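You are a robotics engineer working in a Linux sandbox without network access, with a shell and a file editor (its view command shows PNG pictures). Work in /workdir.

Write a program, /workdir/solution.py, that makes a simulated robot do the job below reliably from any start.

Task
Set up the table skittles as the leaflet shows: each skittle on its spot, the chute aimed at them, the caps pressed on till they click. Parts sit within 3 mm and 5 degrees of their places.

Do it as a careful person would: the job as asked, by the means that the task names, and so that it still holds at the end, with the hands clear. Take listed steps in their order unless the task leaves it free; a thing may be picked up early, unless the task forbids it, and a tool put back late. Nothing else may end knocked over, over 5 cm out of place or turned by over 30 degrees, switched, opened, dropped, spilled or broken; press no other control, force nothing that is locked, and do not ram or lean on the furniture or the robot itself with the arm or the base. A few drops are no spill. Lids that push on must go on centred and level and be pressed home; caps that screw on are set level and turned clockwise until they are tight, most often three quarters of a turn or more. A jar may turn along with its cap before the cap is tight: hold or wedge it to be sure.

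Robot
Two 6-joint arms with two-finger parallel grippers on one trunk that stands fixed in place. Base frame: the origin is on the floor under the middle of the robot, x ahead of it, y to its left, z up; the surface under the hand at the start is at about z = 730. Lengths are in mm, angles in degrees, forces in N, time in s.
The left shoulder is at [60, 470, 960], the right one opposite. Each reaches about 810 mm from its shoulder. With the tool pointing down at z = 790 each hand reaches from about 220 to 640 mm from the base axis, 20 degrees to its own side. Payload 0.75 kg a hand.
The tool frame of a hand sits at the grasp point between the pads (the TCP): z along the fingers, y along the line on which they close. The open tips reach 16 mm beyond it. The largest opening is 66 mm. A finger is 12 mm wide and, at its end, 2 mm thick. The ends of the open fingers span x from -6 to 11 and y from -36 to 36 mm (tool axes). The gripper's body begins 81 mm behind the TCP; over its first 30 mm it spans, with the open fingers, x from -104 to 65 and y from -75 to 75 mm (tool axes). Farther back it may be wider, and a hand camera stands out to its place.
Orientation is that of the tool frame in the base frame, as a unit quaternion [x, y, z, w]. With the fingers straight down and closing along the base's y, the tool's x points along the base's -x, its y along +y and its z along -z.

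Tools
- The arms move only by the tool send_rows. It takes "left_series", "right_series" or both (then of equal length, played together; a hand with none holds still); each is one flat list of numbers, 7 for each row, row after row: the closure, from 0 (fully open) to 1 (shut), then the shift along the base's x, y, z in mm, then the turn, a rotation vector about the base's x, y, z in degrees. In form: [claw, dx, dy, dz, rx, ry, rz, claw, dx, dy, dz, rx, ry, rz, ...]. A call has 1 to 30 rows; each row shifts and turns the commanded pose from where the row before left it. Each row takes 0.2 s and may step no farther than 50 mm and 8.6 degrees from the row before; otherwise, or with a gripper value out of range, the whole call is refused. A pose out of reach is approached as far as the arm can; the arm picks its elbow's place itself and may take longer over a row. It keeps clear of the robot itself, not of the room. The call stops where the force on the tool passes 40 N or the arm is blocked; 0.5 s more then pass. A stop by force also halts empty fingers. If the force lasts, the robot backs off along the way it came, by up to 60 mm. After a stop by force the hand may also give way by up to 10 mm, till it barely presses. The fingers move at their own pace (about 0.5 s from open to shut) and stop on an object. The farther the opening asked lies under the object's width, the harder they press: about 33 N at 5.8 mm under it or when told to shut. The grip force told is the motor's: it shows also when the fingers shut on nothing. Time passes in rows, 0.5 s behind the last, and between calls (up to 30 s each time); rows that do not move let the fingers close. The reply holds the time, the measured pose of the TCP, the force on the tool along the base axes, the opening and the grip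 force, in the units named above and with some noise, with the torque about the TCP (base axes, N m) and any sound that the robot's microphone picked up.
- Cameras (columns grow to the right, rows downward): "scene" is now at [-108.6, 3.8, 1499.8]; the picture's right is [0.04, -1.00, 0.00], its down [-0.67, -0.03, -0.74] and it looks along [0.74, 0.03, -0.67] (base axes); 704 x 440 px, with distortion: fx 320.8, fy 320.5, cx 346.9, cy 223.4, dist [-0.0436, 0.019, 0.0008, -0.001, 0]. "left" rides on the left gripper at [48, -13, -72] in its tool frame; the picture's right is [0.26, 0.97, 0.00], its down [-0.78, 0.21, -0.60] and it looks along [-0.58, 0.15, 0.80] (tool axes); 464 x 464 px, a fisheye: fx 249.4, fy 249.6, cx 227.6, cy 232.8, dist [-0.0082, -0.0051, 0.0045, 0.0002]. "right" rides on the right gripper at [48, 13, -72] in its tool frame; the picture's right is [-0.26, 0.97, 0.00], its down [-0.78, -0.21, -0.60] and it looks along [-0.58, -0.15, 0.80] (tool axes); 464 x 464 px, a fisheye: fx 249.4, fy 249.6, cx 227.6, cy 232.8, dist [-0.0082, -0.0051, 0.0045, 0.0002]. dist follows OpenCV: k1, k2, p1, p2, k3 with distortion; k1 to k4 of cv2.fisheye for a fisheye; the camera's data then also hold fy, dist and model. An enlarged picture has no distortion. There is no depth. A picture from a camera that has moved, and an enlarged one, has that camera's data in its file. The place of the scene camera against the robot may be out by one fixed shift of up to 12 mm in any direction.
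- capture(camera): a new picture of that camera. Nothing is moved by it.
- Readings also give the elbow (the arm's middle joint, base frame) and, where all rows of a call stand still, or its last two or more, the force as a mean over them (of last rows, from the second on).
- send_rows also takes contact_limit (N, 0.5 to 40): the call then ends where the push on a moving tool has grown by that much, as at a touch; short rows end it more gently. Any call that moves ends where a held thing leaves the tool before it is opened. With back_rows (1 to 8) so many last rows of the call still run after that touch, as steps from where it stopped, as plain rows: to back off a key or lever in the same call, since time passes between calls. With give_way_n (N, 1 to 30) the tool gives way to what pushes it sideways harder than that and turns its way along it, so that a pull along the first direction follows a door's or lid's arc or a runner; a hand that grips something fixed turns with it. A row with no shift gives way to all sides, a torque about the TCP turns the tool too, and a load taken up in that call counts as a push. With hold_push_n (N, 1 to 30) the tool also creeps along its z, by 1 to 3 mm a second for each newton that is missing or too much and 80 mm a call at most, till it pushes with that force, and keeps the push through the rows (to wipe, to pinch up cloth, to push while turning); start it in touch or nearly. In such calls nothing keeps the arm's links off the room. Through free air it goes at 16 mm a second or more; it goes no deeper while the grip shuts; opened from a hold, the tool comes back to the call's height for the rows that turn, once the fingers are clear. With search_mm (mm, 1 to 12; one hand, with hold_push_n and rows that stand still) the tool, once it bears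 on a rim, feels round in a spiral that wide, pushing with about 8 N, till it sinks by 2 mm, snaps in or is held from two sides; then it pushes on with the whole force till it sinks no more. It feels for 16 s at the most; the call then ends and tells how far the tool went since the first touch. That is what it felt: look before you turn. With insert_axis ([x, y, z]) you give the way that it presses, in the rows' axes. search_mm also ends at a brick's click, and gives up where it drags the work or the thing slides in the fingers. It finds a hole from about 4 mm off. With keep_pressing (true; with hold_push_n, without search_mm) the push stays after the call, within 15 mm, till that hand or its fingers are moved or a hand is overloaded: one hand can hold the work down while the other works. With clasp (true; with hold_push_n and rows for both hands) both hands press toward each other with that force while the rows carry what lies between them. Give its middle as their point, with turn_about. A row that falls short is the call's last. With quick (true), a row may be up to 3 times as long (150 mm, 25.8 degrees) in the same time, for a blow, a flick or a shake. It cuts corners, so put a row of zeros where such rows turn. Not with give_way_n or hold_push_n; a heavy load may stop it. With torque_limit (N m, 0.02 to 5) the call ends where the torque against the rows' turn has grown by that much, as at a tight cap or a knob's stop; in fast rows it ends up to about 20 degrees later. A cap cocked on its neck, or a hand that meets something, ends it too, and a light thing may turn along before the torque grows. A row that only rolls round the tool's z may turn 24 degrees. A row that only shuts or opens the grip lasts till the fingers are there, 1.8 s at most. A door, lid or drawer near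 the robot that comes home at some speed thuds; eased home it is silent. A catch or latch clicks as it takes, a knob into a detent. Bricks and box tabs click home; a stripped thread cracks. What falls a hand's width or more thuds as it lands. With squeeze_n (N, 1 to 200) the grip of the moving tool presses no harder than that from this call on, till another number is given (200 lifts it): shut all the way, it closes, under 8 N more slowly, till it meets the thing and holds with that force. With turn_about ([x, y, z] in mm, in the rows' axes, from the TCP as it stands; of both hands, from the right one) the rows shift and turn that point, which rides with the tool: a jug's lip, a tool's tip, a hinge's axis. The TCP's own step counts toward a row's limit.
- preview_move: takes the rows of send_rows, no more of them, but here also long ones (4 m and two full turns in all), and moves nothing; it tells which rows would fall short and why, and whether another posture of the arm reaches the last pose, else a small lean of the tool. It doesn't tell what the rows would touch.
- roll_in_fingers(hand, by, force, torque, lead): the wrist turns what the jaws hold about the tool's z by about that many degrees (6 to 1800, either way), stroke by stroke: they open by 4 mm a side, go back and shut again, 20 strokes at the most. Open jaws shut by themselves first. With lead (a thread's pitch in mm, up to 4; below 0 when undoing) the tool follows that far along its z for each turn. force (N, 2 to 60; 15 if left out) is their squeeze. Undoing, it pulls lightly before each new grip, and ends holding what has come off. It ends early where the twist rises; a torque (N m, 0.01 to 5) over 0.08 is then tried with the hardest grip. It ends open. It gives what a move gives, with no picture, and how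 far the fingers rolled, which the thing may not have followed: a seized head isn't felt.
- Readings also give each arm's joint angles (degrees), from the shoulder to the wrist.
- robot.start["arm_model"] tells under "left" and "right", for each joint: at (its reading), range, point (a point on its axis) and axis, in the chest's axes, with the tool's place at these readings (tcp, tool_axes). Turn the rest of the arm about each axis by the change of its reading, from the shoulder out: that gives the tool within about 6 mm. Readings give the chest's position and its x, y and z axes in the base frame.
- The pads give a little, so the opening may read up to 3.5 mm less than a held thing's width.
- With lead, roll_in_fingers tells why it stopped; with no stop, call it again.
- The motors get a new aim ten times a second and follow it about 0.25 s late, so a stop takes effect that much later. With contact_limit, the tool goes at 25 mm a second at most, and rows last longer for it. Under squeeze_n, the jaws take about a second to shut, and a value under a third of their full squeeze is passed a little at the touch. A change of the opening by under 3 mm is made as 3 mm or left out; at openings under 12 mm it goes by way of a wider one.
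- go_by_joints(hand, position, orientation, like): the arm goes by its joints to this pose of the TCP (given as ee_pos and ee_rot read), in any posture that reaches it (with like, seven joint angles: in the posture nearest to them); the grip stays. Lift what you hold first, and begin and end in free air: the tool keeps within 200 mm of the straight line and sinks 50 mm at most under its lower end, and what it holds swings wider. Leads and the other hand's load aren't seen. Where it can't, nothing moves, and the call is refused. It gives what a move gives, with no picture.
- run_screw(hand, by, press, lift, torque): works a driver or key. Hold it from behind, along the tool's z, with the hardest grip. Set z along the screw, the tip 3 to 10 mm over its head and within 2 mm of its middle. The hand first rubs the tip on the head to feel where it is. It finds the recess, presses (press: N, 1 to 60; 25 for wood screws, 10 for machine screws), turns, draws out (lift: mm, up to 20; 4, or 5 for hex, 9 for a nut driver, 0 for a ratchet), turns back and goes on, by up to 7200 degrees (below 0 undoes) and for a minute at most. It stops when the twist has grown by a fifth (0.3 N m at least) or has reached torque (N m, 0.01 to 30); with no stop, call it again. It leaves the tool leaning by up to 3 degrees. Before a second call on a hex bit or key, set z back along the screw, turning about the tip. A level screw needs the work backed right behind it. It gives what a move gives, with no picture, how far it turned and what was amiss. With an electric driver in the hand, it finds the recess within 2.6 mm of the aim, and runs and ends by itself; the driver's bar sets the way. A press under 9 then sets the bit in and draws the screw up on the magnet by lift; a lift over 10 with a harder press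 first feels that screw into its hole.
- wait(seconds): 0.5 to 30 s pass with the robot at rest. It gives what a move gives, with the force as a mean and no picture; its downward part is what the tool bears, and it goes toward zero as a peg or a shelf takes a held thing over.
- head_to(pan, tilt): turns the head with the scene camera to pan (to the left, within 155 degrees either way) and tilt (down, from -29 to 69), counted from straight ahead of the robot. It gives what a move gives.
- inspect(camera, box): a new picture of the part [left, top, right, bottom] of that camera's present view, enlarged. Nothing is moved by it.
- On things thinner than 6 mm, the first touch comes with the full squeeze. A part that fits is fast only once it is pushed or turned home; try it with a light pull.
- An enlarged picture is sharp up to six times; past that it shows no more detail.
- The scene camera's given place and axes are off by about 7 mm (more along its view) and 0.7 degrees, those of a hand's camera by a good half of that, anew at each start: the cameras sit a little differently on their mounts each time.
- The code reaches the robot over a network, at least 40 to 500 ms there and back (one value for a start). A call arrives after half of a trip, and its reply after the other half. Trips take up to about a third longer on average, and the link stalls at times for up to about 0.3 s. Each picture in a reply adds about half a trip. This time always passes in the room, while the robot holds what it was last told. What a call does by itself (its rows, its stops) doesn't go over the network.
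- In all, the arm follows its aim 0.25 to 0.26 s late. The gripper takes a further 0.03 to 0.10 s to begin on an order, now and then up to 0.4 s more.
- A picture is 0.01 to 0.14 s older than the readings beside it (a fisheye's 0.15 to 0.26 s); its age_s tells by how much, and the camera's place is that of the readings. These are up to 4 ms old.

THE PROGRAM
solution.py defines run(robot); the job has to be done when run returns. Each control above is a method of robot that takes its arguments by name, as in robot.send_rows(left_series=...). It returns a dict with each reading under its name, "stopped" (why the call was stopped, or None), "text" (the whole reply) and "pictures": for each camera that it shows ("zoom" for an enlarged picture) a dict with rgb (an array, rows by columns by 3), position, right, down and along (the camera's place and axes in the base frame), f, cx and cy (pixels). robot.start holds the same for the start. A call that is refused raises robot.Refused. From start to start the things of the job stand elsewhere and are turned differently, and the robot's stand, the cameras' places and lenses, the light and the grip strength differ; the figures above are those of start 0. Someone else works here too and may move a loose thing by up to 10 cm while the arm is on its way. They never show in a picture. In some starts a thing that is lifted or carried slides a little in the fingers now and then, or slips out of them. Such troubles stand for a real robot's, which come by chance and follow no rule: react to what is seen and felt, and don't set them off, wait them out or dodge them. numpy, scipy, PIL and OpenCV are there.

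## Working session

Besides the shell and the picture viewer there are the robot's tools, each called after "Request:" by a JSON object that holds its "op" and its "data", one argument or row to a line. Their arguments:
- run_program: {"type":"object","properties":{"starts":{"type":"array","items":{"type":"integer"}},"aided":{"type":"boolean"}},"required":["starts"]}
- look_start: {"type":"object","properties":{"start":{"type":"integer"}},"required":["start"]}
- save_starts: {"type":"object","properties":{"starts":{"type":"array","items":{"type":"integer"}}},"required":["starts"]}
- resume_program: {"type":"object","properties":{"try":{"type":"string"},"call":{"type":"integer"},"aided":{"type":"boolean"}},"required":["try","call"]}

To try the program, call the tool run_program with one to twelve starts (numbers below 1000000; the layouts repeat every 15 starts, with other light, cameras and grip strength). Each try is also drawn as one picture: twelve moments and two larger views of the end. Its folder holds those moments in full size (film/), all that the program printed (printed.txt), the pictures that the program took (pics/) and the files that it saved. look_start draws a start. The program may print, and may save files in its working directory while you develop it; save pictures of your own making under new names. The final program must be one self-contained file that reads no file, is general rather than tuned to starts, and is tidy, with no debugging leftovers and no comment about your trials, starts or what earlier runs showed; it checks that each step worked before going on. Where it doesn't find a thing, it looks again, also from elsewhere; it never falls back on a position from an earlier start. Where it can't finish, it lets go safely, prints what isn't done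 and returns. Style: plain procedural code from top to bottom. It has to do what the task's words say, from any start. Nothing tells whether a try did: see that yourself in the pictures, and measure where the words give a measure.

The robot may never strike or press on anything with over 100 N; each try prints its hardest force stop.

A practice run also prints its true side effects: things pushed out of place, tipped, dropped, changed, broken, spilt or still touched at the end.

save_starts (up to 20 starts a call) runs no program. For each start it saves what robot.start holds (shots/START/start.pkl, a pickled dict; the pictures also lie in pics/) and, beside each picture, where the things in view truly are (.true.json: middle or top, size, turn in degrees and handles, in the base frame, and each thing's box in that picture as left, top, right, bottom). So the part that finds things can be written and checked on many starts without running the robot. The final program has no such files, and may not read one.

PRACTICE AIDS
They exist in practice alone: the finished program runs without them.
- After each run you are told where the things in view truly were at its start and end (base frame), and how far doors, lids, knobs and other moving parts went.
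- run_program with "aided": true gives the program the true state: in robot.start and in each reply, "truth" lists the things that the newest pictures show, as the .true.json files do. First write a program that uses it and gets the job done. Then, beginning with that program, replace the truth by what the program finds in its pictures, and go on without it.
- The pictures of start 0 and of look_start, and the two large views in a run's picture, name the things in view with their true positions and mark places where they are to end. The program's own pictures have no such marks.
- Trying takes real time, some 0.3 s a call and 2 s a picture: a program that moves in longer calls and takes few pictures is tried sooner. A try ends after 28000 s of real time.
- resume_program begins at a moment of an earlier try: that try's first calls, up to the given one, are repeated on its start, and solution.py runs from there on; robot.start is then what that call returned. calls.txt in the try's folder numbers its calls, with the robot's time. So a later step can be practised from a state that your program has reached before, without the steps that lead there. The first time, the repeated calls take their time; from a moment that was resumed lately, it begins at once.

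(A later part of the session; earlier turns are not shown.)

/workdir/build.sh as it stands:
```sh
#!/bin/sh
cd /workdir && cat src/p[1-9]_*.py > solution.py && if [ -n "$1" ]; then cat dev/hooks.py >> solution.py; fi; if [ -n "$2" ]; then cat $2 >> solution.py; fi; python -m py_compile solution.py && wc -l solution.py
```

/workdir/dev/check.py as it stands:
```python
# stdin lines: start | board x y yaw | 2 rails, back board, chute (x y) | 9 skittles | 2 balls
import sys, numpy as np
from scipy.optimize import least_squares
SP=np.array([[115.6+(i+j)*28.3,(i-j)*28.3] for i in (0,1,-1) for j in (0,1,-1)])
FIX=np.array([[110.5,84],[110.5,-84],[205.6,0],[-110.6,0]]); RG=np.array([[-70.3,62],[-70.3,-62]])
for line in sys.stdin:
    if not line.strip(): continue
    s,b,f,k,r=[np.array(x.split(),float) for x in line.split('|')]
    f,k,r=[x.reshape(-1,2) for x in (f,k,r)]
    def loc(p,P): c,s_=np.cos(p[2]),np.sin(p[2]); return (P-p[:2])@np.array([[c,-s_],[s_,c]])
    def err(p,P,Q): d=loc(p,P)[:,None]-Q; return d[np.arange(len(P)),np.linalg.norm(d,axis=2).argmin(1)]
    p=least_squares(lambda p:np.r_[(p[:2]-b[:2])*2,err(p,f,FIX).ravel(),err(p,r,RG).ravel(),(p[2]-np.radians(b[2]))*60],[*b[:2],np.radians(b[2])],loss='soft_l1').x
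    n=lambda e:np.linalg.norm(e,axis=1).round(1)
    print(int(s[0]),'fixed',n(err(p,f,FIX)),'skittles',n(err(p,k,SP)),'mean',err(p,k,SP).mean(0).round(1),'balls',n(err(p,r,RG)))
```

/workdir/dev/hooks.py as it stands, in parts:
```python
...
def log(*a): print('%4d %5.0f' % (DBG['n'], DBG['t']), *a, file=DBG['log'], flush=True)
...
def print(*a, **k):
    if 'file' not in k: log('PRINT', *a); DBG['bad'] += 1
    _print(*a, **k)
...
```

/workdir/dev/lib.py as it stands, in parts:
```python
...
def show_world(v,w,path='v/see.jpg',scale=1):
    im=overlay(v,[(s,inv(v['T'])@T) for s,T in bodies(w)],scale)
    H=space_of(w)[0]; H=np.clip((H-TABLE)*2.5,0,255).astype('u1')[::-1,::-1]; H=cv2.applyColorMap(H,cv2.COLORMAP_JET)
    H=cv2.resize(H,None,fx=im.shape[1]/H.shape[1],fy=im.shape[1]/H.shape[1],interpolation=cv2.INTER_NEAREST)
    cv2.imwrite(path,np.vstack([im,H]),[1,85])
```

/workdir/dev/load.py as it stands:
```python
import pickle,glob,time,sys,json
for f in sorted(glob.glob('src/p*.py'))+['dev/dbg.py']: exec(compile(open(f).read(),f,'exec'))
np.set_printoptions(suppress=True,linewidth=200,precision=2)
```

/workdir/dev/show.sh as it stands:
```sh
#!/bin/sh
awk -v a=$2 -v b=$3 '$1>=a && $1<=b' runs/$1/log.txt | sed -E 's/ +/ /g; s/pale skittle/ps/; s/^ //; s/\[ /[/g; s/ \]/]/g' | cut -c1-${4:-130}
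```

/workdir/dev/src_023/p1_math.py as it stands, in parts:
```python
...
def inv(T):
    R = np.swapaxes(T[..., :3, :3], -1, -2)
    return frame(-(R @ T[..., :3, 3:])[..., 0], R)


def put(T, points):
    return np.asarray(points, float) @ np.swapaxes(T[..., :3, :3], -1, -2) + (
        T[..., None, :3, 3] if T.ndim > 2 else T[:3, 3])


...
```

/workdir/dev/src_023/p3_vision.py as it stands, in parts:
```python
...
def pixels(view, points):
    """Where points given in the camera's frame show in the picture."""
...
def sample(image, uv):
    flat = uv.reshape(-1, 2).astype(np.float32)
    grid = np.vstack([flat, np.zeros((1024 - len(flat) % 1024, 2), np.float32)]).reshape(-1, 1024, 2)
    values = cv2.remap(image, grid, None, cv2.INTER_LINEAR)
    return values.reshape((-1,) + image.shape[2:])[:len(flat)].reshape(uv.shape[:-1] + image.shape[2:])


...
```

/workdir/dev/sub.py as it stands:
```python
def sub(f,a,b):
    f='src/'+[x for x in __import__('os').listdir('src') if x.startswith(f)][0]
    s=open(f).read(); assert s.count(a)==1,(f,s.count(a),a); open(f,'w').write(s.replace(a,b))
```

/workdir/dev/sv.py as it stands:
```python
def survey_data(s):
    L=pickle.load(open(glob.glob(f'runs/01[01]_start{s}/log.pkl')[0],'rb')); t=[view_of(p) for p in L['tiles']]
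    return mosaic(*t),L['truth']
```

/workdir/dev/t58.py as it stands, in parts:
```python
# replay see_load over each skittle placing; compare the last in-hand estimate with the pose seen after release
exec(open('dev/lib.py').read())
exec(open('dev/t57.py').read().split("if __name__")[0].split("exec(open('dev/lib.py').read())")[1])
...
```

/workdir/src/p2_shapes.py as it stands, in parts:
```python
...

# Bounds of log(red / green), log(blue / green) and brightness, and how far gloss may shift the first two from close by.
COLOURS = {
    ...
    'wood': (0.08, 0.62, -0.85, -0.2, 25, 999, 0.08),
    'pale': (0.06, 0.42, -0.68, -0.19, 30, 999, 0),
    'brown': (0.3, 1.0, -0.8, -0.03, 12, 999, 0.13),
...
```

Request:
{"op": "resume_program", "data": {
  "try": "runs/023_start104",
  "call": 805
}}

```text
start 104: the program ran to its end; ended at 2408 s after 343 calls; force stops 0; side effects: none; picture: runs/024_start104/film.png
truly, at the start (base frame, mm): skittle board middle [525.0, -70.0, 759.0], turned -90.0 degrees; side rail middle [660.0, 55.0, 745.0], turned -90.0 degrees; side rail middle [657.0, -199.0, 745.0], turned -92.0 degrees; green back board middle [740.0, -443.0, 755.0], turned 124.0 degrees; red chute middle [698.0, 300.0, 762.0], turned -2.0 degrees; pale skittle middle [522.0, 179.0, 766.0], turned -97.0 degrees; pale skittle middle [489.0, 285.0, 766.0], turned -106.0 degrees; pale skittle middle [442.0, 342.0, 766.0], turned 40.0 degrees; pale skittle middle [529.0, 233.0, 766.0], turned -90.0 degrees; red skittle middle [643.0, 219.0, 766.0], turned 84.0 degrees; pale skittle middle [577.0, 234.0, 766.0], turned 147.0 degrees; pale skittle middle [401.0, 33.0, 766.0], turned -132.0 degrees; pale skittle middle [322.0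, 225.0, 766.0], turned -175.0 degrees; pale skittle middle [535.0, 295.0, 766.0], turned 2.0 degrees; cream ball middle [356.0, -225.0, 744.0], turned -113.0 degrees; cream ball middle [485.0, -362.0, 744.0], turned 9.0 degrees
truly, at the end (base frame, mm): skittle board middle [523.0, -64.0, 759.0], turned -90.0 degrees; side rail middle [607.0, -175.0, 763.0], turned 90.0 degrees; side rail middle [439.0, -174.0, 763.0], turned -90.0 degrees; green back board middle [522.0, -269.0, 773.0], turned 180.0 degrees; red chute middle [524.0, 46.0, 780.0], turned -90.0 degrees; pale skittle middle [551.0, -150.0, 784.0], turned 8.0 degrees; pale skittle middle [521.0, -237.0, 784.0], turned -60.0 degrees; pale skittle middle [466.0, -177.0, 784.0], turned -139.0 degrees; pale skittle middle [524.0, -121.0, 784.0], turned 60.0 degrees; red skittle middle [524.0, -178.0, 784.0], turned 133.0 degrees; pale skittle middle [551.0, -208.0, 784.0], turned 163.0 degrees; pale skittle middle [578.0, -179.0, 784.0], turned -57.0 degrees; pale skittle middle [495.0, -149.0, 784.0], turned 6.0 degrees; pale skittle middle [494.0, -206.0, 784.0], turned -177.0 degrees; cream ball middle [585.0, 6.0, 764.0], turned -33.0 degrees; cream ball middle [461.0, 6.0, 764.0], turned 57.0 degrees
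the skittles are set up
```

```bash
cd /workdir && dev/show.sh runs/024_start104 805 880 170 | grep -v "fit " | head -90; cat dev/sum.sh
```

```text
#!/bin/sh
# short summary of a run's log
for d in runs/$1*; do echo "== $d"; grep -E "PICK|PLACED|PRINT|TEXT|POKE|LOOKAR" $d/log.txt | sed -E 's/ hold \[[^]]*\]//; s/ -> \[[^]]*\]//; s/ +/ /g; s/\.( |\])/\1/g; s/pale skittle/ps/' | cut -c1-${2:-130}; doneawk: fatal: cannot open file `runs/runs/024_start104/log.txt' for reading: No such file or directory
```

```bash
cd /workdir && dev/show.sh 024_start104 805 880 170 | grep -v "fit " | head -90; dev/sum.sh 024
```

```text
809 1671 SURVEY [524.4 -60.9] -89.8 missing [] fallen ['red skittle'] filled 12
809 1671 PICK red skittle left [666.2 156.4 739.5] hold [7.7 0. 13.1] tilt 30 tip 0 q [-24. 65. 48. -16. 40. -152.] -> [326.1 17.9 742.4] False
811 1686 lower 71 miss [-2.7 1.6 -6.1] rot 0.7 F [-1.1 -0.3 1.1]
813 1688 lower 20 miss [-2.9 -0.8 -3.1] rot 0.5 F [-4.3 1.5 1.5]
815 1691 lower 20 miss [-0.3 -0.2 -0.1] rot 0.4 F [-6.7 2.3 0.7]
816 1693 lower 23 miss [0.1 -1.5 1.] rot 0.2 F [-4. 1.3 1.9]
817 1694 fingers 0 20.7 F [-3.5 1.2 1.8]
819 1696 in hand [-3.5 -0.2 -1.2] [-6.4 -0.3 6.9] open 20.7
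819 1696 SET
819 1696 route (46, 15, array([36.4, 39.9, 58.6, 59.2, 76.4]))
822 1712 lower 15 miss [2.9 1.4 2.7] rot 0.5 F [-1.2 2.4 0.2]
823 1712 in hand [-4. -0.2 -1.4] [-6.1 -1.3 6.6] open 20.7
824 1714 lower 20 miss [1.2 1.5 0.] rot 0.2 F [-1.7 2.2 1.8]
825 1716 lower 7 miss [0.9 0.9 2.6] rot 0.3 F [-3.3 5. 5.2]
825 1716 sink [1.3 2.6]
825 1716 release [1.3 2.6] F [-3.3 5. 5.2]
826 1718 fingers 34 33.8 F [-1.3 0.4 0.2]
832 1731 SURVEY [524.3 -60.9] -89.8 missing [] fallen ['red skittle'] filled 12
832 1731 PICK red skittle left [296.5 1.9 739.5] hold [11. 0. 16.9] tilt 7 tip 0 q [-59. 50. 71. -9. 59. -87.] -> [340. 35.9 742.4] False
834 1744 lower 71 miss [-0.5 1.4 -1.9] rot 0.4 F [0.8 -1.3 2.]
836 1746 lower 20 miss [-0.3 0.4 -1.] rot 0.4 F [-0.5 -0.5 1.]
838 1748 lower 21 miss [-1.9 2.7 -1.9] rot 0.7 F [-2.1 1.8 0.6]
839 1751 lower 20 miss [-0.2 0.7 -0.2] rot 0.2 F [-0.2 1.3 0.3]
840 1752 fingers 0 20.7 F [1. -0.8 1.3]
842 1754 in hand [-0. -0.1 -1.] [-0.2 0.5 1.] open 20.7
842 1754 SET
842 1754 route (11, 15, array([35.3, 35.5, 35.6, 35.6, 52.5]))
843 1758 lower 15 miss [0.6 -1.2 -0.5] rot 0.7 F [0.6 -0.7 1.5]
844 1758 in hand [-0. -0.1 -1.] [-0.2 0.6 0.9] open 20.7
845 1760 lower 20 miss [0.3 -0.1 0.6] rot 0.2 F [0.6 -0.4 0.7]
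846 1762 lower 7 miss [0.1 0.3 2.3] rot 0.1 F [-1.4 3.3 6.6]
846 1762 sink [0.3 2.2]
846 1762 release [0.3 2.2] F [-1.4 3.3 6.6]
847 1763 fingers 34 33.6 F [0.1 0.7 1.4]
851 1779 PICK red skittle right [340.1 0.3 739.5] hold [11.6 0. 27.9] tilt 45 tip 0 q [52. 45. 98. 87. 25. -117.] -> [524.8 -176.5 748.] True
853 1791 lower 71 miss [-1.1 -0.7 -1.7] rot 0.3 F [-0.7 -0.8 1.5]
855 1794 lower 20 miss [-1.2 -0.5 -1.6] rot 0.2 F [-3. -3.1 3.3]
857 1796 lower 23 miss [-0.3 -0.9 -0.5] rot 0.2 F [-1.2 -2.5 2.2]
858 1797 fingers 0 20.7 F [-3.9 -3.1 2.7]
860 1799 in hand [-0.1 0.1 -1.2] [0.5 0.6 0.4] open 20.7
860 1799 PUT q [49. 45. 93. -78. 44. -56.]
860 1799 route (36, 38, array([29.8, 31.8, 37.8, 73.9, 85.2]))
863 1813 lower 38 miss [0.1 -0.2 -1.5] rot 1.1 F [-3. -2.4 0.9]
864 1813 in hand [0. 0.1 -1.3] [0.6 0.7 0.5] open 20.7
864 1813 seen [1.3 0. 29.1]
865 1816 lower 20 miss [1.5 -1.4 0.1] rot 0.3 F [-2.6 -3.1 1.3]
866 1818 lower 20 miss [-0.1 1.4 -0.5] rot 0.4 F [-2.9 -3.2 1.3]
867 1820 lower 20 miss [-0.2 0.3 -0.5] rot 0.0 F [-2.7 -3. 1.3]
868 1820 in hand [-0. 0.1 -1.3] [0.6 0.7 0.5] open 20.7
868 1820 seen [1.3 0.8 3.3]
869 1823 lower 20 miss [-0.4 -0.1 -0.2] rot 0.2 F [-3. -3.5 2.6]
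870 1823 in hand [-0. 0.1 -1.3] [0.6 0.7 0.5] open 20.7
870 1823 seen [1.1 0.9 3.6]
871 1825 lower 20 miss [0.2 0.4 1.3] rot 0.3 F [-2.1 -2.4 1.7]
872 1825 in hand [-0. 0.1 -1.3] [0.6 0.7 0.5] open 20.7
872 1825 seen [1.7 1.3 5.1]
873 1828 lower 20 miss [0.1 -0.2 -1.4] rot 0.2 F [-2. -1.6 1.1]
874 1828 in hand [0. 0.1 -1.2] [0.5 0.7 0.5] open 20.7
874 1828 seen [1.9 -0.5 2.8]
875 1829 lower 3 miss [0.5 -1.6 0.4] rot 0.2 F [-3.1 -3.4 2.5]
875 1829 sink [1.7 0.4]
876 1832 lower 20 miss [0.9 -1.5 -0.5] rot 0.3 F [-2.5 -3.8 1.6]
877 1834 lower 20 miss [0.7 -0.9 0.3] rot 0.3 F [-3. -2.4 1.7]
878 1836 lower 20 miss [0.3 -1. 0.7] rot 0.3 F [-2.5 -2.5 1.7]
879 1836 in hand [-0. 0.1 -1.3] [0.6 0.8 0.5] open 20.7
879 1836 seen [1.5 1.3 4.2]
880 1839 lower 20 miss [-0.5 -0.2 -0.] rot 0.2 F [-2.9 -2.1 2.]
== runs/024_start104
 809 1671 PICK red skittle left [666.2 156.4 739.5] tilt 30 tip 0 q [ -24 65 48 -16 40 -152] False
 832 1731 PICK red skittle left [296.5 1.9 739.5] tilt 7 tip 0 q [-59 50 71 -9 59 -87] False
 851 1779 PICK red skittle right [340.1 0.3 739.5] tilt 45 tip 0 q [ 52 45 98 87 25 -117] True
 889 1852 PLACED red skittle [-1.3 0.7 0 ] yaw -0.0
 894 1863 PICK ps left [321.4 227.4 766 ] tilt 8 tip 0 q [-40 24 112 -7 51 -37] False
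 911 1903 PICK ps right [264.1 -0.3 766 ] tilt 8 tip 0 q [65 45 71 5 67 64] True
 933 1948 PLACED ps [-1.3 0.8 0 ] yaw 0.1
 938 1960 PICK ps left [488.9 288.6 766 ] tilt 8 tip 0 q [-22 41 80 -3 67 -22] False
 956 2003 PICK ps right [264.5 -0.3 766 ] tilt 8 tip 0 q [65 45 70 5 67 64] True
 977 2043 PLACED ps [ 1.4 -1 0 ] yaw 0.0
 981 2051 PICK ps left [535.1 298.7 766 ] tilt 8 tip 0 q [-19 48 65 -3 75 -20] False
1000 2096 PICK ps right [266 -1 766] tilt 8 tip 0 q [65 45 70 5 67 64] True
1030 2156 PLACED ps [-1.6 0.1 0 ] yaw -0.0
1035 2167 PICK ps left [441.6 345 766 ] tilt 8 tip 0 q [-17 31 98 -3 58 -18] False
1054 2212 PICK ps right [263.6 -0 766 ] tilt 8 tip 0 q [65 45 70 5 67 64] True
1082 2266 PLACED ps [-1 0.5 0 ] yaw 0.0
1087 2277 PICK ball right [ 359.2 -224.3 743.8] tilt 8 tip 2 q [ 44 33 106 -9 47 -37] True
1113 2329 PLACED ball [ 0.2 -0.4 0 ] yaw -0.0
1118 2342 PICK ball right [ 489.4 -359.8 743.8] tilt 8 tip 2 q [ 19 34 105 -13 36 -133] True
1143 2395 PLACED ball [ 0.3 0.3 -0 ] yaw -0.0
1148 2408 PRINT the skittles are set up
```

```bash
cd /workdir && export OMP_NUM_THREADS=1 OPENBLAS_NUM_THREADS=1 && (python dev/t14.py 0 1 2 3 4 5 6 7 > /tmp/f1.txt 2>&1 & python dev/t14.py 8 9 10 11 12 13 14 > /tmp/f2.txt 2>&1; wait) ; cut -c1-200 /tmp/f1.txt /tmp/f2.txt; ./build.sh dev
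```

```text
0 t 21 board 0.88 miss [] [] shift [ 7.32 16.32] raw dev 2.2 affine res 1.1 minshare 0.92 [[269, -251], [387, -376], [502, -388], [369, -438]]
1 t 19 board 0.89 miss [] [] shift [-1.51 -6.73] raw dev 1.4 affine res 0.8 minshare 0.90 [[373, -408], [422, -370], [491, -522], [381, -294]]
2 t 20 board 0.87 miss [] [] shift [-15.31   0.32] raw dev 3.8 affine res 1.2 minshare 0.96 [[298, -524], [322, -362], [518, -450], [378, -406]]
3 t 18 board 0.87 miss [] [] shift [-5.35 -2.96] raw dev 5.9 affine res 1.2 minshare 0.78 [[256, -394], [484, -423], [543, -541], [627, -352]]
4 t 21 board 0.86 miss [] [] shift [11.33  3.47] raw dev 2.3 affine res 0.8 minshare 0.96 [[425, -427], [487, -372], [456, -336], [531, -328]]
5 t 19 board 0.90 miss [] [] shift [-4.93 -2.04] raw dev 2.4 affine res 1.4 minshare 0.82 [[300, -351], [474, -350], [388, -398], [658, -388]]
6 t 19 board 0.90 miss [] [] shift [-0.12  6.87] raw dev 5.0 affine res 1.3 minshare 0.92 [[373, -355], [518, -467], [517, -359], [522, -409]]
7 t 19 board 0.87 miss [] [] shift [  7.89 -18.99] raw dev 8.1 affine res 0.9 minshare 0.61 [[344, -228], [530, -379], [456, -381], [642, -453]]
8 t 20 board 0.87 miss [] [] shift [-7.19  0.59] raw dev 4.0 affine res 4.2 minshare 0.92 [[346, -355], [428, -369], [477, -535], [286, -282]]
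9 t 20 board 0.89 miss [] [] shift [-7.98 12.73] raw dev 2.1 affine res 1.1 minshare 0.91 [[342, -504], [378, -404], [517, -375], [483, -346]]
10 t 32 board 0.89 miss ['pale skittle'] ['pale skittle'] shift [4.92 1.54] raw dev 6.0 affine res 0.9 minshare 0.93 [[374, -515], [432, -385], [528, -371], [305, -370]]
11 t 21 board 0.89 miss [] [] shift [-4.83  5.32] raw dev 3.2 affine res 1.3 minshare 0.97 [[345, -424], [361, -363], [515, -461], [462, -345]]
12 t 20 board 0.92 miss [] [] shift [-11.43 -10.29] raw dev 8.4 affine res 2.2 minshare 0.87 [[254, -255], [382, -360], [510, -423], [229, -295]]
13 t 21 board 0.89 miss [] [] shift [-5.39  3.22] raw dev 2.5 affine res 0.8 minshare 0.81 [[383, -393], [544, -495], [488, -527], [624, -330]]
14 t 20 board 0.87 miss [] [] shift [-8.   -0.65] raw dev 2.3 affine res 1.0 minshare 0.95 [[296, -363], [354, -379], [367, -497], [407, -478]]
1925 solution.py
```

```bash
cd /workdir && export OMP_NUM_THREADS=1 OPENBLAS_NUM_THREADS=1 && cat dev/t14.py dev/sv.py; grep -n "'pale'" dev/src_022/p2*
```

```text
exec(open('dev/load.py').read()); exec(open('dev/sv.py').read())
NAMES={'side rail':'rail','green back board':'back board','red chute':'chute','cream ball':'ball'}
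for s in map(int,sys.argv[1:]):
    v,truth=survey_data(s); t0=time.time()
    f=search_board(v)
    B=frame([*f['T'][:2,3],DECK],rot(2,heading(f['T']))); v['T']=B@inv(f['T'])@v['T']
    world=dict(board=B,parts=[],refuted=[])
    search_missing(v,world,PLACES,((0, 0.88), (0, 0.74), (1, 0.74), (2, 0.74), (3, 0.74))); dt=time.time()-t0
    A=[];Bp=[];miss=[]
    for t in truth[1:]:
        k=NAMES.get(t['name'],t['name']); c=[put(p['T'],KINDS[k]['shape']['middle']) for p in world['parts'] if p['kind']==k]
        c=min(c,key=lambda c:norm(c-t['centre']),default=np.zeros(3))
        if norm(c-t['centre'])<35: A.append(c[:2]);Bp.append(t['centre'][:2])
        else: miss.append(k)
    A=np.array(A);Bp=np.array(Bp); M=np.linalg.lstsq(np.c_[A,np.ones(len(A))],Bp,rcond=None)[0]; res=norm(np.c_[A,np.ones(len(A))]@M-Bp)
    sh=[fit(v,KINDS[p['kind']]['shape'],p['T'],STANDING,bodies(world,p),3)['share'] for p in world['parts']]
    print(s,'t %.0f board %.2f'%(dt,f['share']),'miss',miss,[k for k in KINDS if missing(world,k)],'shift',(A-Bp).mean(0),'raw dev %.1f affine res %.1f'%(norm(A-Bp-(A-Bp).mean(0)).max(),res.max()),'minshare %.2f'%min(sh),[p['T'][:2,3].round().astype(int).tolist() for p in world['parts'] if p['kind']=='cap'],flush=True)
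    world['clutter'],world['top']=clutter(v,world)
    pickle.dump((v,world),open(f'dev/w{s}.pkl','wb'))
def survey_data(s):
    L=pickle.load(open(glob.glob(f'runs/01[01]_start{s}/log.pkl')[0],'rb')); t=[view_of(p) for p in L['tiles']]
    return mosaic(*t),L['truth']
8:    'pale': (0.02, 0.42, -0.68, -0.1, 30, 999, 0.04),
284:    'pale skittle': skittle_kind('pale', 8),
```

```bash
cd /workdir && export OMP_NUM_THREADS=1 OPENBLAS_NUM_THREADS=1 && cat > /tmp/t61.py <<'EOF'
exec(open('dev/lib.py').read()); exec(open('dev/sv.py').read())
for s in range(15):
    v,w=pickle.load(open(f'dev/w{s}.pkl','rb')); _,truth=survey_data(s)
    out=[]
    for p in w['parts']:
        if p['kind']=='pale skittle':
            P=put(inv(v['T']),put(p['T'],[(0,0,z) for z in (8,14,20,26,32,60,64)])); rgb=sample(v['rgb'],pixels(v,P)); L=np.log(rgb+6)
            out.append(np.c_[L[:,0]-L[:,1],L[:,2]-L[:,1],rgb.max(1)])
    o=np.vstack(out); print(s,len(out),np.percentile(o,[10,50,90],axis=0).T.round(2).tolist())
v,w=pickle.load(open('dev/w10.pkl','rb')); show_world(v,w)
print([t['centre'] for t in survey_data(10)[1] if t['name']=='pale skittle']); print([p['T'][:3,3].round() for p in w['parts'] if p['kind']=='pale skittle'])
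EOF
python /tmp/t61.py
```

```text
0 8 [[0.16, 0.18, 0.23], [-0.41, -0.35, -0.3], [121.62, 145.4, 197.23]]
1 8 [[0.16, 0.19, 0.24], [-0.43, -0.39, -0.33], [117.07, 141.93, 179.04]]
2 8 [[0.22, 0.26, 0.3], [-0.46, -0.41, -0.34], [120.17, 153.84, 198.69]]
3 8 [[0.15, 0.18, 0.21], [-0.41, -0.38, -0.31], [134.68, 166.65, 209.51]]
4 8 [[0.2, 0.23, 0.27], [-0.43, -0.36, -0.33], [124.72, 147.78, 184.86]]
5 8 [[0.17, 0.21, 0.23], [-0.4, -0.36, -0.3], [123.28, 151.36, 196.16]]
6 8 [[0.16, 0.18, 0.22], [-0.41, -0.36, -0.3], [109.03, 132.02, 176.09]]
7 8 [[0.16, 0.2, 0.23], [-0.38, -0.34, -0.27], [91.77, 113.97, 157.66]]
8 8 [[0.18, 0.2, 0.23], [-0.41, -0.39, -0.33], [118.42, 141.0, 185.92]]
9 8 [[0.17, 0.22, 0.25], [-0.37, -0.34, -0.27], [105.32, 124.99, 160.12]]
10 7 [[0.14, 0.18, 0.21], [-0.41, -0.36, -0.29], [113.97, 149.28, 198.09]]
11 8 [[0.19, 0.23, 0.27], [-0.49, -0.42, -0.35], [125.44, 156.91, 217.53]]
12 8 [[0.2, 0.23, 0.27], [-0.48, -0.43, -0.37], [107.65, 137.67, 188.44]]
13 8 [[0.14, 0.17, 0.2], [-0.42, -0.35, -0.31], [114.37, 145.1, 185.99]]
14 8 [[0.18, 0.21, 0.26], [-0.46, -0.42, -0.34], [109.6, 131.73, 172.37]]
[[515.0, 187.0, 766.0], [610.0, 322.0, 766.0], [515.0, 361.0, 766.0], [662.0, 163.0, 766.0], [656.0, 370.0, 766.0], [366.0, 202.0, 766.0], [408.0, 282.0, 766.0], [561.0, 403.0, 766.0]]
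[array([617., 323., 730.]), array([523., 363., 730.]), array([667., 164., 730.]), array([521., 189., 730.]), array([415., 285., 730.]), array([664., 371., 730.]), array([569., 405., 730.])]
```

View /workdir/v/see.jpg

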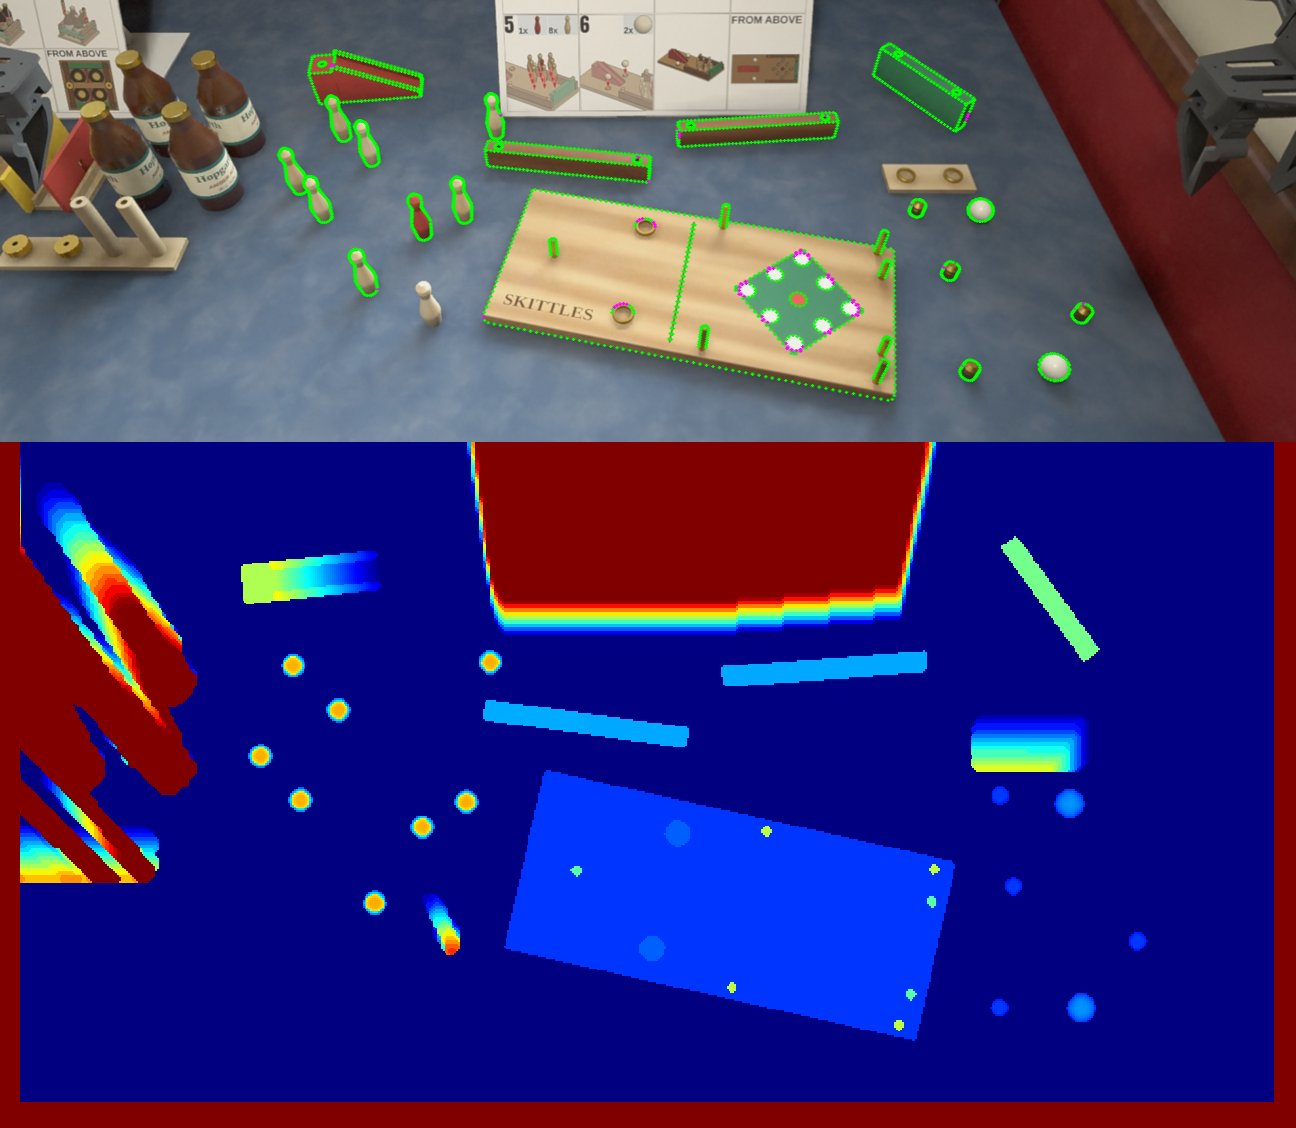

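```bash
cd /workdir && export OMP_NUM_THREADS=1 OPENBLAS_NUM_THREADS=1 && for r in runs/023_start* runs/024*; do echo $r $(grep "fit pale" $r/log.txt | awk '{print $7}' | sort -n | awk '{a[NR]=$1} END{print NR, a[1], a[int(NR*.02)+1], a[int(NR*.1)+1], a[int(NR*.5)+1]}'); done; cat dev/t58.py; cat dev/t56.py
```

```text
runs/023_start100 149 0.54 0.68 0.76 0.88
runs/023_start101 84 0.76 0.80 0.83 0.92
runs/023_start102 139 0.46 0.48 0.66 0.90
runs/023_start104 114 0.69 0.70 0.76 0.92
runs/023_start108 154 0.65 0.69 0.78 0.92
runs/023_start109 136 0.48 0.56 0.73 0.87
runs/023_start112 106 0.73 0.77 0.82 0.90
runs/023_start99 104 0.61 0.70 0.82 0.92
runs/024_start104 53 0.62 0.68 0.83 0.92
# replay see_load over each skittle placing; compare the last in-hand estimate with the pose seen after release
exec(open('dev/lib.py').read())
exec(open('dev/t57.py').read().split("if __name__")[0].split("exec(open('dev/lib.py').read())")[1])
cache='v/t58.pkl'
import os
if not os.path.exists(cache):
  seqs=[]
  for d in sorted(glob.glob('runs/023*')):
    d,looks,worlds,cal=load_run(d); L=open(d+'/log.txt').read().split('\n'); keys=sorted(looks)
    for i,l in enumerate(L):
        if ('PLACED' in l or 'does not sit' in l) and 'skittle' in l:
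            n=int(l.split()[0]); j=max(k for k in range(i) if ' PICK ' in L[k]); kind='red skittle' if 'red' in l else 'pale skittle'
            ns=[int(x.split()[0]) for x in L[j:i] if 'in hand' in x]
            pk=L[j]; tip=abs(float(pk.split('tip ')[1].split()[0]))
            items=looks[n][2]; B=[x for x in items if x[0]=='board'][-1][2]; S=[x for x in items if 'skittle' in x[0]][-1][2]
            seqs.append(dict(d=d,kind=kind,ns=ns,looks=[looks[k] for k in ns],after=(inv(B)@S)[:3,3],eye=inv(B)[:3,3],cal={h:(0,0,{'gains':cal[h][2]['gains']}) for h in cal},doubt=3 if tip>11 else 1))
  pickle.dump(seqs,open(cache,'wb'))
seqs=pickle.load(open(cache,'rb')); rows=[]; exec(sys.argv[1] if len(sys.argv)>1 else '')
for s in seqs:
    arm=None; hist=[]
    for p,T,items in s['looks']:
        v,h=hp(p,s['cal']); v['T']=T; tool=T@items[0][2]
        if arm is None:
            held=inv(items[0][2])@items[1][1]
            arm={'load':{'kind':s['kind'],'held':held,'gripped':held,'doubt':s['doubt'],'seen':False}}
        arm['opening']=items[0][1]
        see_load(v,(fingers_shape(arm['opening']),tool),arm); hist.append(arm['load']['held'])
    B=[x for x in items if x[0]=='board'][-1][2]; a=unit(s['after'][:2]-s['eye'][:2]); A=np.array([a,[-a[1],a[0]]])
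    rows.append([*A@(s['after']-(inv(B)@items[0][2]@hist[-1])[:3,3])[:2],*A@(s['after']-(inv(B)@items[0][2]@hist[0])[:3,3])[:2],int(s['d'].split('start')[1]),s['ns'][-1]])
R=np.array(rows); np.set_printoptions(precision=1)
for c,nm in ((0,'last along'),(1,'last across'),(2,'first along'),(3,'first across')): print(nm,'mean %.2f sd %.2f'%(R[:,c].mean(),R[:,c].std()),np.percentile(R[:,c],[0,5,25,50,75,95,100]))
print(R[(norm(R[:,:2])>2)])
# skittle placing: before release, after release, truth; in axes (away from camera, across)
exec(open('dev/lib.py').read())
import re
src=open('dev/check.py').read().split('for line in sys.stdin')[0]; exec(src)
def loc(p,P): c,s_=np.cos(p[2]),np.sin(p[2]); return (P-p[:2])@np.array([[c,-s_],[s_,c]])
def err(p,P,Q): d=loc(p,P)[:,None]-Q; return d[np.arange(len(P)),np.linalg.norm(d,axis=2).argmin(1)]
rows=[]
for line in open('dev/truth%s.txt'%sys.argv[1]):
    s,b,f,k,r=[np.array(x.split(),float) for x in line.split('|')]; f,k,r=[x.reshape(-1,2) for x in (f,k,r)]
    p=least_squares(lambda p:np.r_[(p[:2]-b[:2])*2,err(p,f,FIX).ravel(),err(p,r,RG).ravel(),(p[2]-np.radians(b[2]))*60],[*b[:2],np.radians(b[2])],loss='soft_l1').x
    K=loc(p,k); d,looks,worlds,cal=load_run('%s_start%d'%(sys.argv[1],s[0]))
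    L=open(d+'/log.txt').read().split('\n')
    for i,l in enumerate(L):
        if ('PLACED' in l or 'does not sit' in l) and 'skittle' in l:
            n=int(l.split()[0]); pth,T,items=looks[n]; keys=sorted(looks); pth0,T0,it0=looks[keys[keys.index(n)-1]]
            B=[x for x in items if x[0]=='board'][-1][2]; S=[x for x in items if 'skittle' in x[0]][-1][2]
            after=(inv(B)@S)[:3,3]; j=norm(SP-after[:2]).argmin()
            B0=[x for x in it0 if x[0]=='board'][-1][2]; S0=[x for x in it0 if 'skittle' in x[0]][-1][2]
            before=inv(B0)@S0; eye=inv(B)[:3,3]; a=unit(after[:2]-eye[:2]); A=np.array([a,[-a[1],a[0]]])
            rel=[x for x in L[:i] if 'release' in x][-1]; v=[float(x) for x in re.findall(r'-?\d+\.\d*',rel.split('release')[1])]
            tr=K[norm(K-SP[j]).argmin()]-SP[j] if 'PLACED' in l else np.full(2,np.nan)
            tool=inv(B0)@it0[0][2]
            rows.append([s[0],n,*A@(before[:2,3]-SP[j]),*A@before[:2,2]/DEG,*A@(after[:2]-SP[j]),*A@tr,v[1],v[4],np.degrees(np.arccos(-tool[2,2])),np.degrees(np.arctan2(norm(after[:2]-eye[:2]),eye[2])),(inv(S0)@it0[0][2])[2,3]])
R=np.array(rows); pickle.dump(R,open('v/t56.pkl','wb'))
print('before',R[:,2:4].mean(0),R[:,2:4].std(0),'tilt',R[:,4:6].mean(0),R[:,4:6].std(0))
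print('after',R[:,6:8].mean(0),R[:,6:8].std(0)); D=R[:,6:8]-R[:,2:4]; print('after-before',D.mean(0),D.std(0))
ok=~np.isnan(R[:,8]); E=R[ok,8:10]-R[ok,6:8]; print('truth-after',E.mean(0),E.std(0)); E=R[ok,8:10]-R[ok,2:4]; print('truth-before',E.mean(0),E.std(0))
for c,nm in ((4,'tiltA'),(5,'tiltC'),(10,'above'),(11,'Fz'),(12,'tooltilt'),(13,'viewangle')): print(nm,[round(np.corrcoef(R[:,c],D[:,k])[0,1],2) for k in (0,1)])
np.set_printoptions(precision=1)
print(R[~ok][:,[0,1,2,3,4,5,6,7,10,11,12,13,14]])
```

```bash
cd /workdir && export OMP_NUM_THREADS=1 OPENBLAS_NUM_THREADS=1 && cat > /tmp/e1.py <<'EOF'
exec(open('dev/sub.py').read())
sub('p2',"'pale': (0.06, 0.42, -0.68, -0.19, 30, 999, 0),","'pale': (0.0, 0.47, -0.73, -0.12, 30, 999, -0.06),")
sub('p2',"# Bounds of log(red / green), log(blue / green) and brightness, and how far gloss may shift the first two from close by.",
"# Bounds of log(red / green), log(blue / green) and brightness, and how much wider the first two are from close by.")
EOF
python /tmp/e1.py && (python dev/t14.py 0 1 2 3 4 5 6 7 > /tmp/f1.txt 2>&1 & python dev/t14.py 8 9 10 11 12 13 14 > /tmp/f2.txt 2>&1; wait) ; cut -c1-110 /tmp/f1.txt /tmp/f2.txt; python dev/t58.py; ./build.sh dev
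```

```text
0 t 21 board 0.88 miss [] [] shift [ 7.35 16.34] raw dev 2.2 affine res 1.1 minshare 0.92 [[269, -251], [387, 
1 t 20 board 0.89 miss [] [] shift [-1.52 -6.73] raw dev 1.4 affine res 0.8 minshare 0.90 [[373, -408], [422, 
2 t 21 board 0.87 miss [] [] shift [-15.3    0.33] raw dev 3.8 affine res 1.2 minshare 0.96 [[298, -524], [322
3 t 19 board 0.87 miss [] [] shift [-5.36 -2.97] raw dev 5.9 affine res 1.2 minshare 0.78 [[256, -394], [484, 
4 t 20 board 0.86 miss [] [] shift [11.32  3.47] raw dev 2.3 affine res 0.6 minshare 0.96 [[425, -427], [487, 
5 t 19 board 0.90 miss [] [] shift [-4.94 -2.04] raw dev 2.4 affine res 1.4 minshare 0.82 [[300, -351], [474, 
6 t 19 board 0.90 miss [] [] shift [-0.12  6.86] raw dev 5.0 affine res 1.3 minshare 0.92 [[373, -355], [518, 
7 t 18 board 0.87 miss [] [] shift [  8.   -18.98] raw dev 8.2 affine res 0.8 minshare 0.61 [[344, -228], [530
8 t 19 board 0.87 miss [] [] shift [-6.91  0.62] raw dev 2.4 affine res 0.8 minshare 0.92 [[346, -355], [428, 
9 t 20 board 0.89 miss [] [] shift [-7.94 12.75] raw dev 2.2 affine res 0.7 minshare 0.96 [[342, -504], [378, 
10 t 20 board 0.89 miss [] [] shift [4.99 1.65] raw dev 6.0 affine res 1.0 minshare 0.82 [[374, -515], [432, -
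11 t 19 board 0.89 miss [] [] shift [-4.83  5.31] raw dev 3.2 affine res 1.3 minshare 0.97 [[345, -424], [361,
12 t 20 board 0.92 miss [] [] shift [-11.12 -10.23] raw dev 8.7 affine res 0.9 minshare 0.91 [[254, -255], [38
13 t 18 board 0.89 miss [] [] shift [-5.29  3.21] raw dev 2.6 affine res 0.9 minshare 0.82 [[383, -393], [544,
14 t 19 board 0.87 miss [] [] shift [-7.99 -0.65] raw dev 2.3 affine res 1.0 minshare 0.95 [[296, -363], [354,
last along mean 0.30 sd 1.22 [-5.5 -1.4 -0.3  0.3  0.9  2.2  3. ]
last across mean 0.17 sd 0.87 [-1.7 -1.3 -0.3  0.1  0.7  1.5  2.4]
first along mean -0.00 sd 1.38 [-5.9 -1.7 -0.6  0.   0.7  1.9  3.4]
first across mean -0.07 sd 1.13 [-7.6 -1.5 -0.5 -0.   0.5  1.2  1.9]
[[   2.5    0.5    0.7    0.2  100.   772. ]
 [   1.9   -1.2    2.    -1.5  100.   925. ]
 [   2.3    1.     2.3    0.9  100.  1028. ]
 [   1.8    1.4    1.8    1.4  102.   603. ]
 [   2.3    2.4    2.8    1.9  108.   467. ]
 [   3.     1.4   -0.1   -0.2  108.   926. ]
 [   1.9    2.3    1.5    1.7  108.   950. ]
 [  -5.5    0.4   -5.9    0.7  109.   867. ]
 [   2.9    1.6    3.4    0.9  112.   532. ]
 [   2.2    0.     2.    -0.5   99.   810. ]]
1925 solution.py
```

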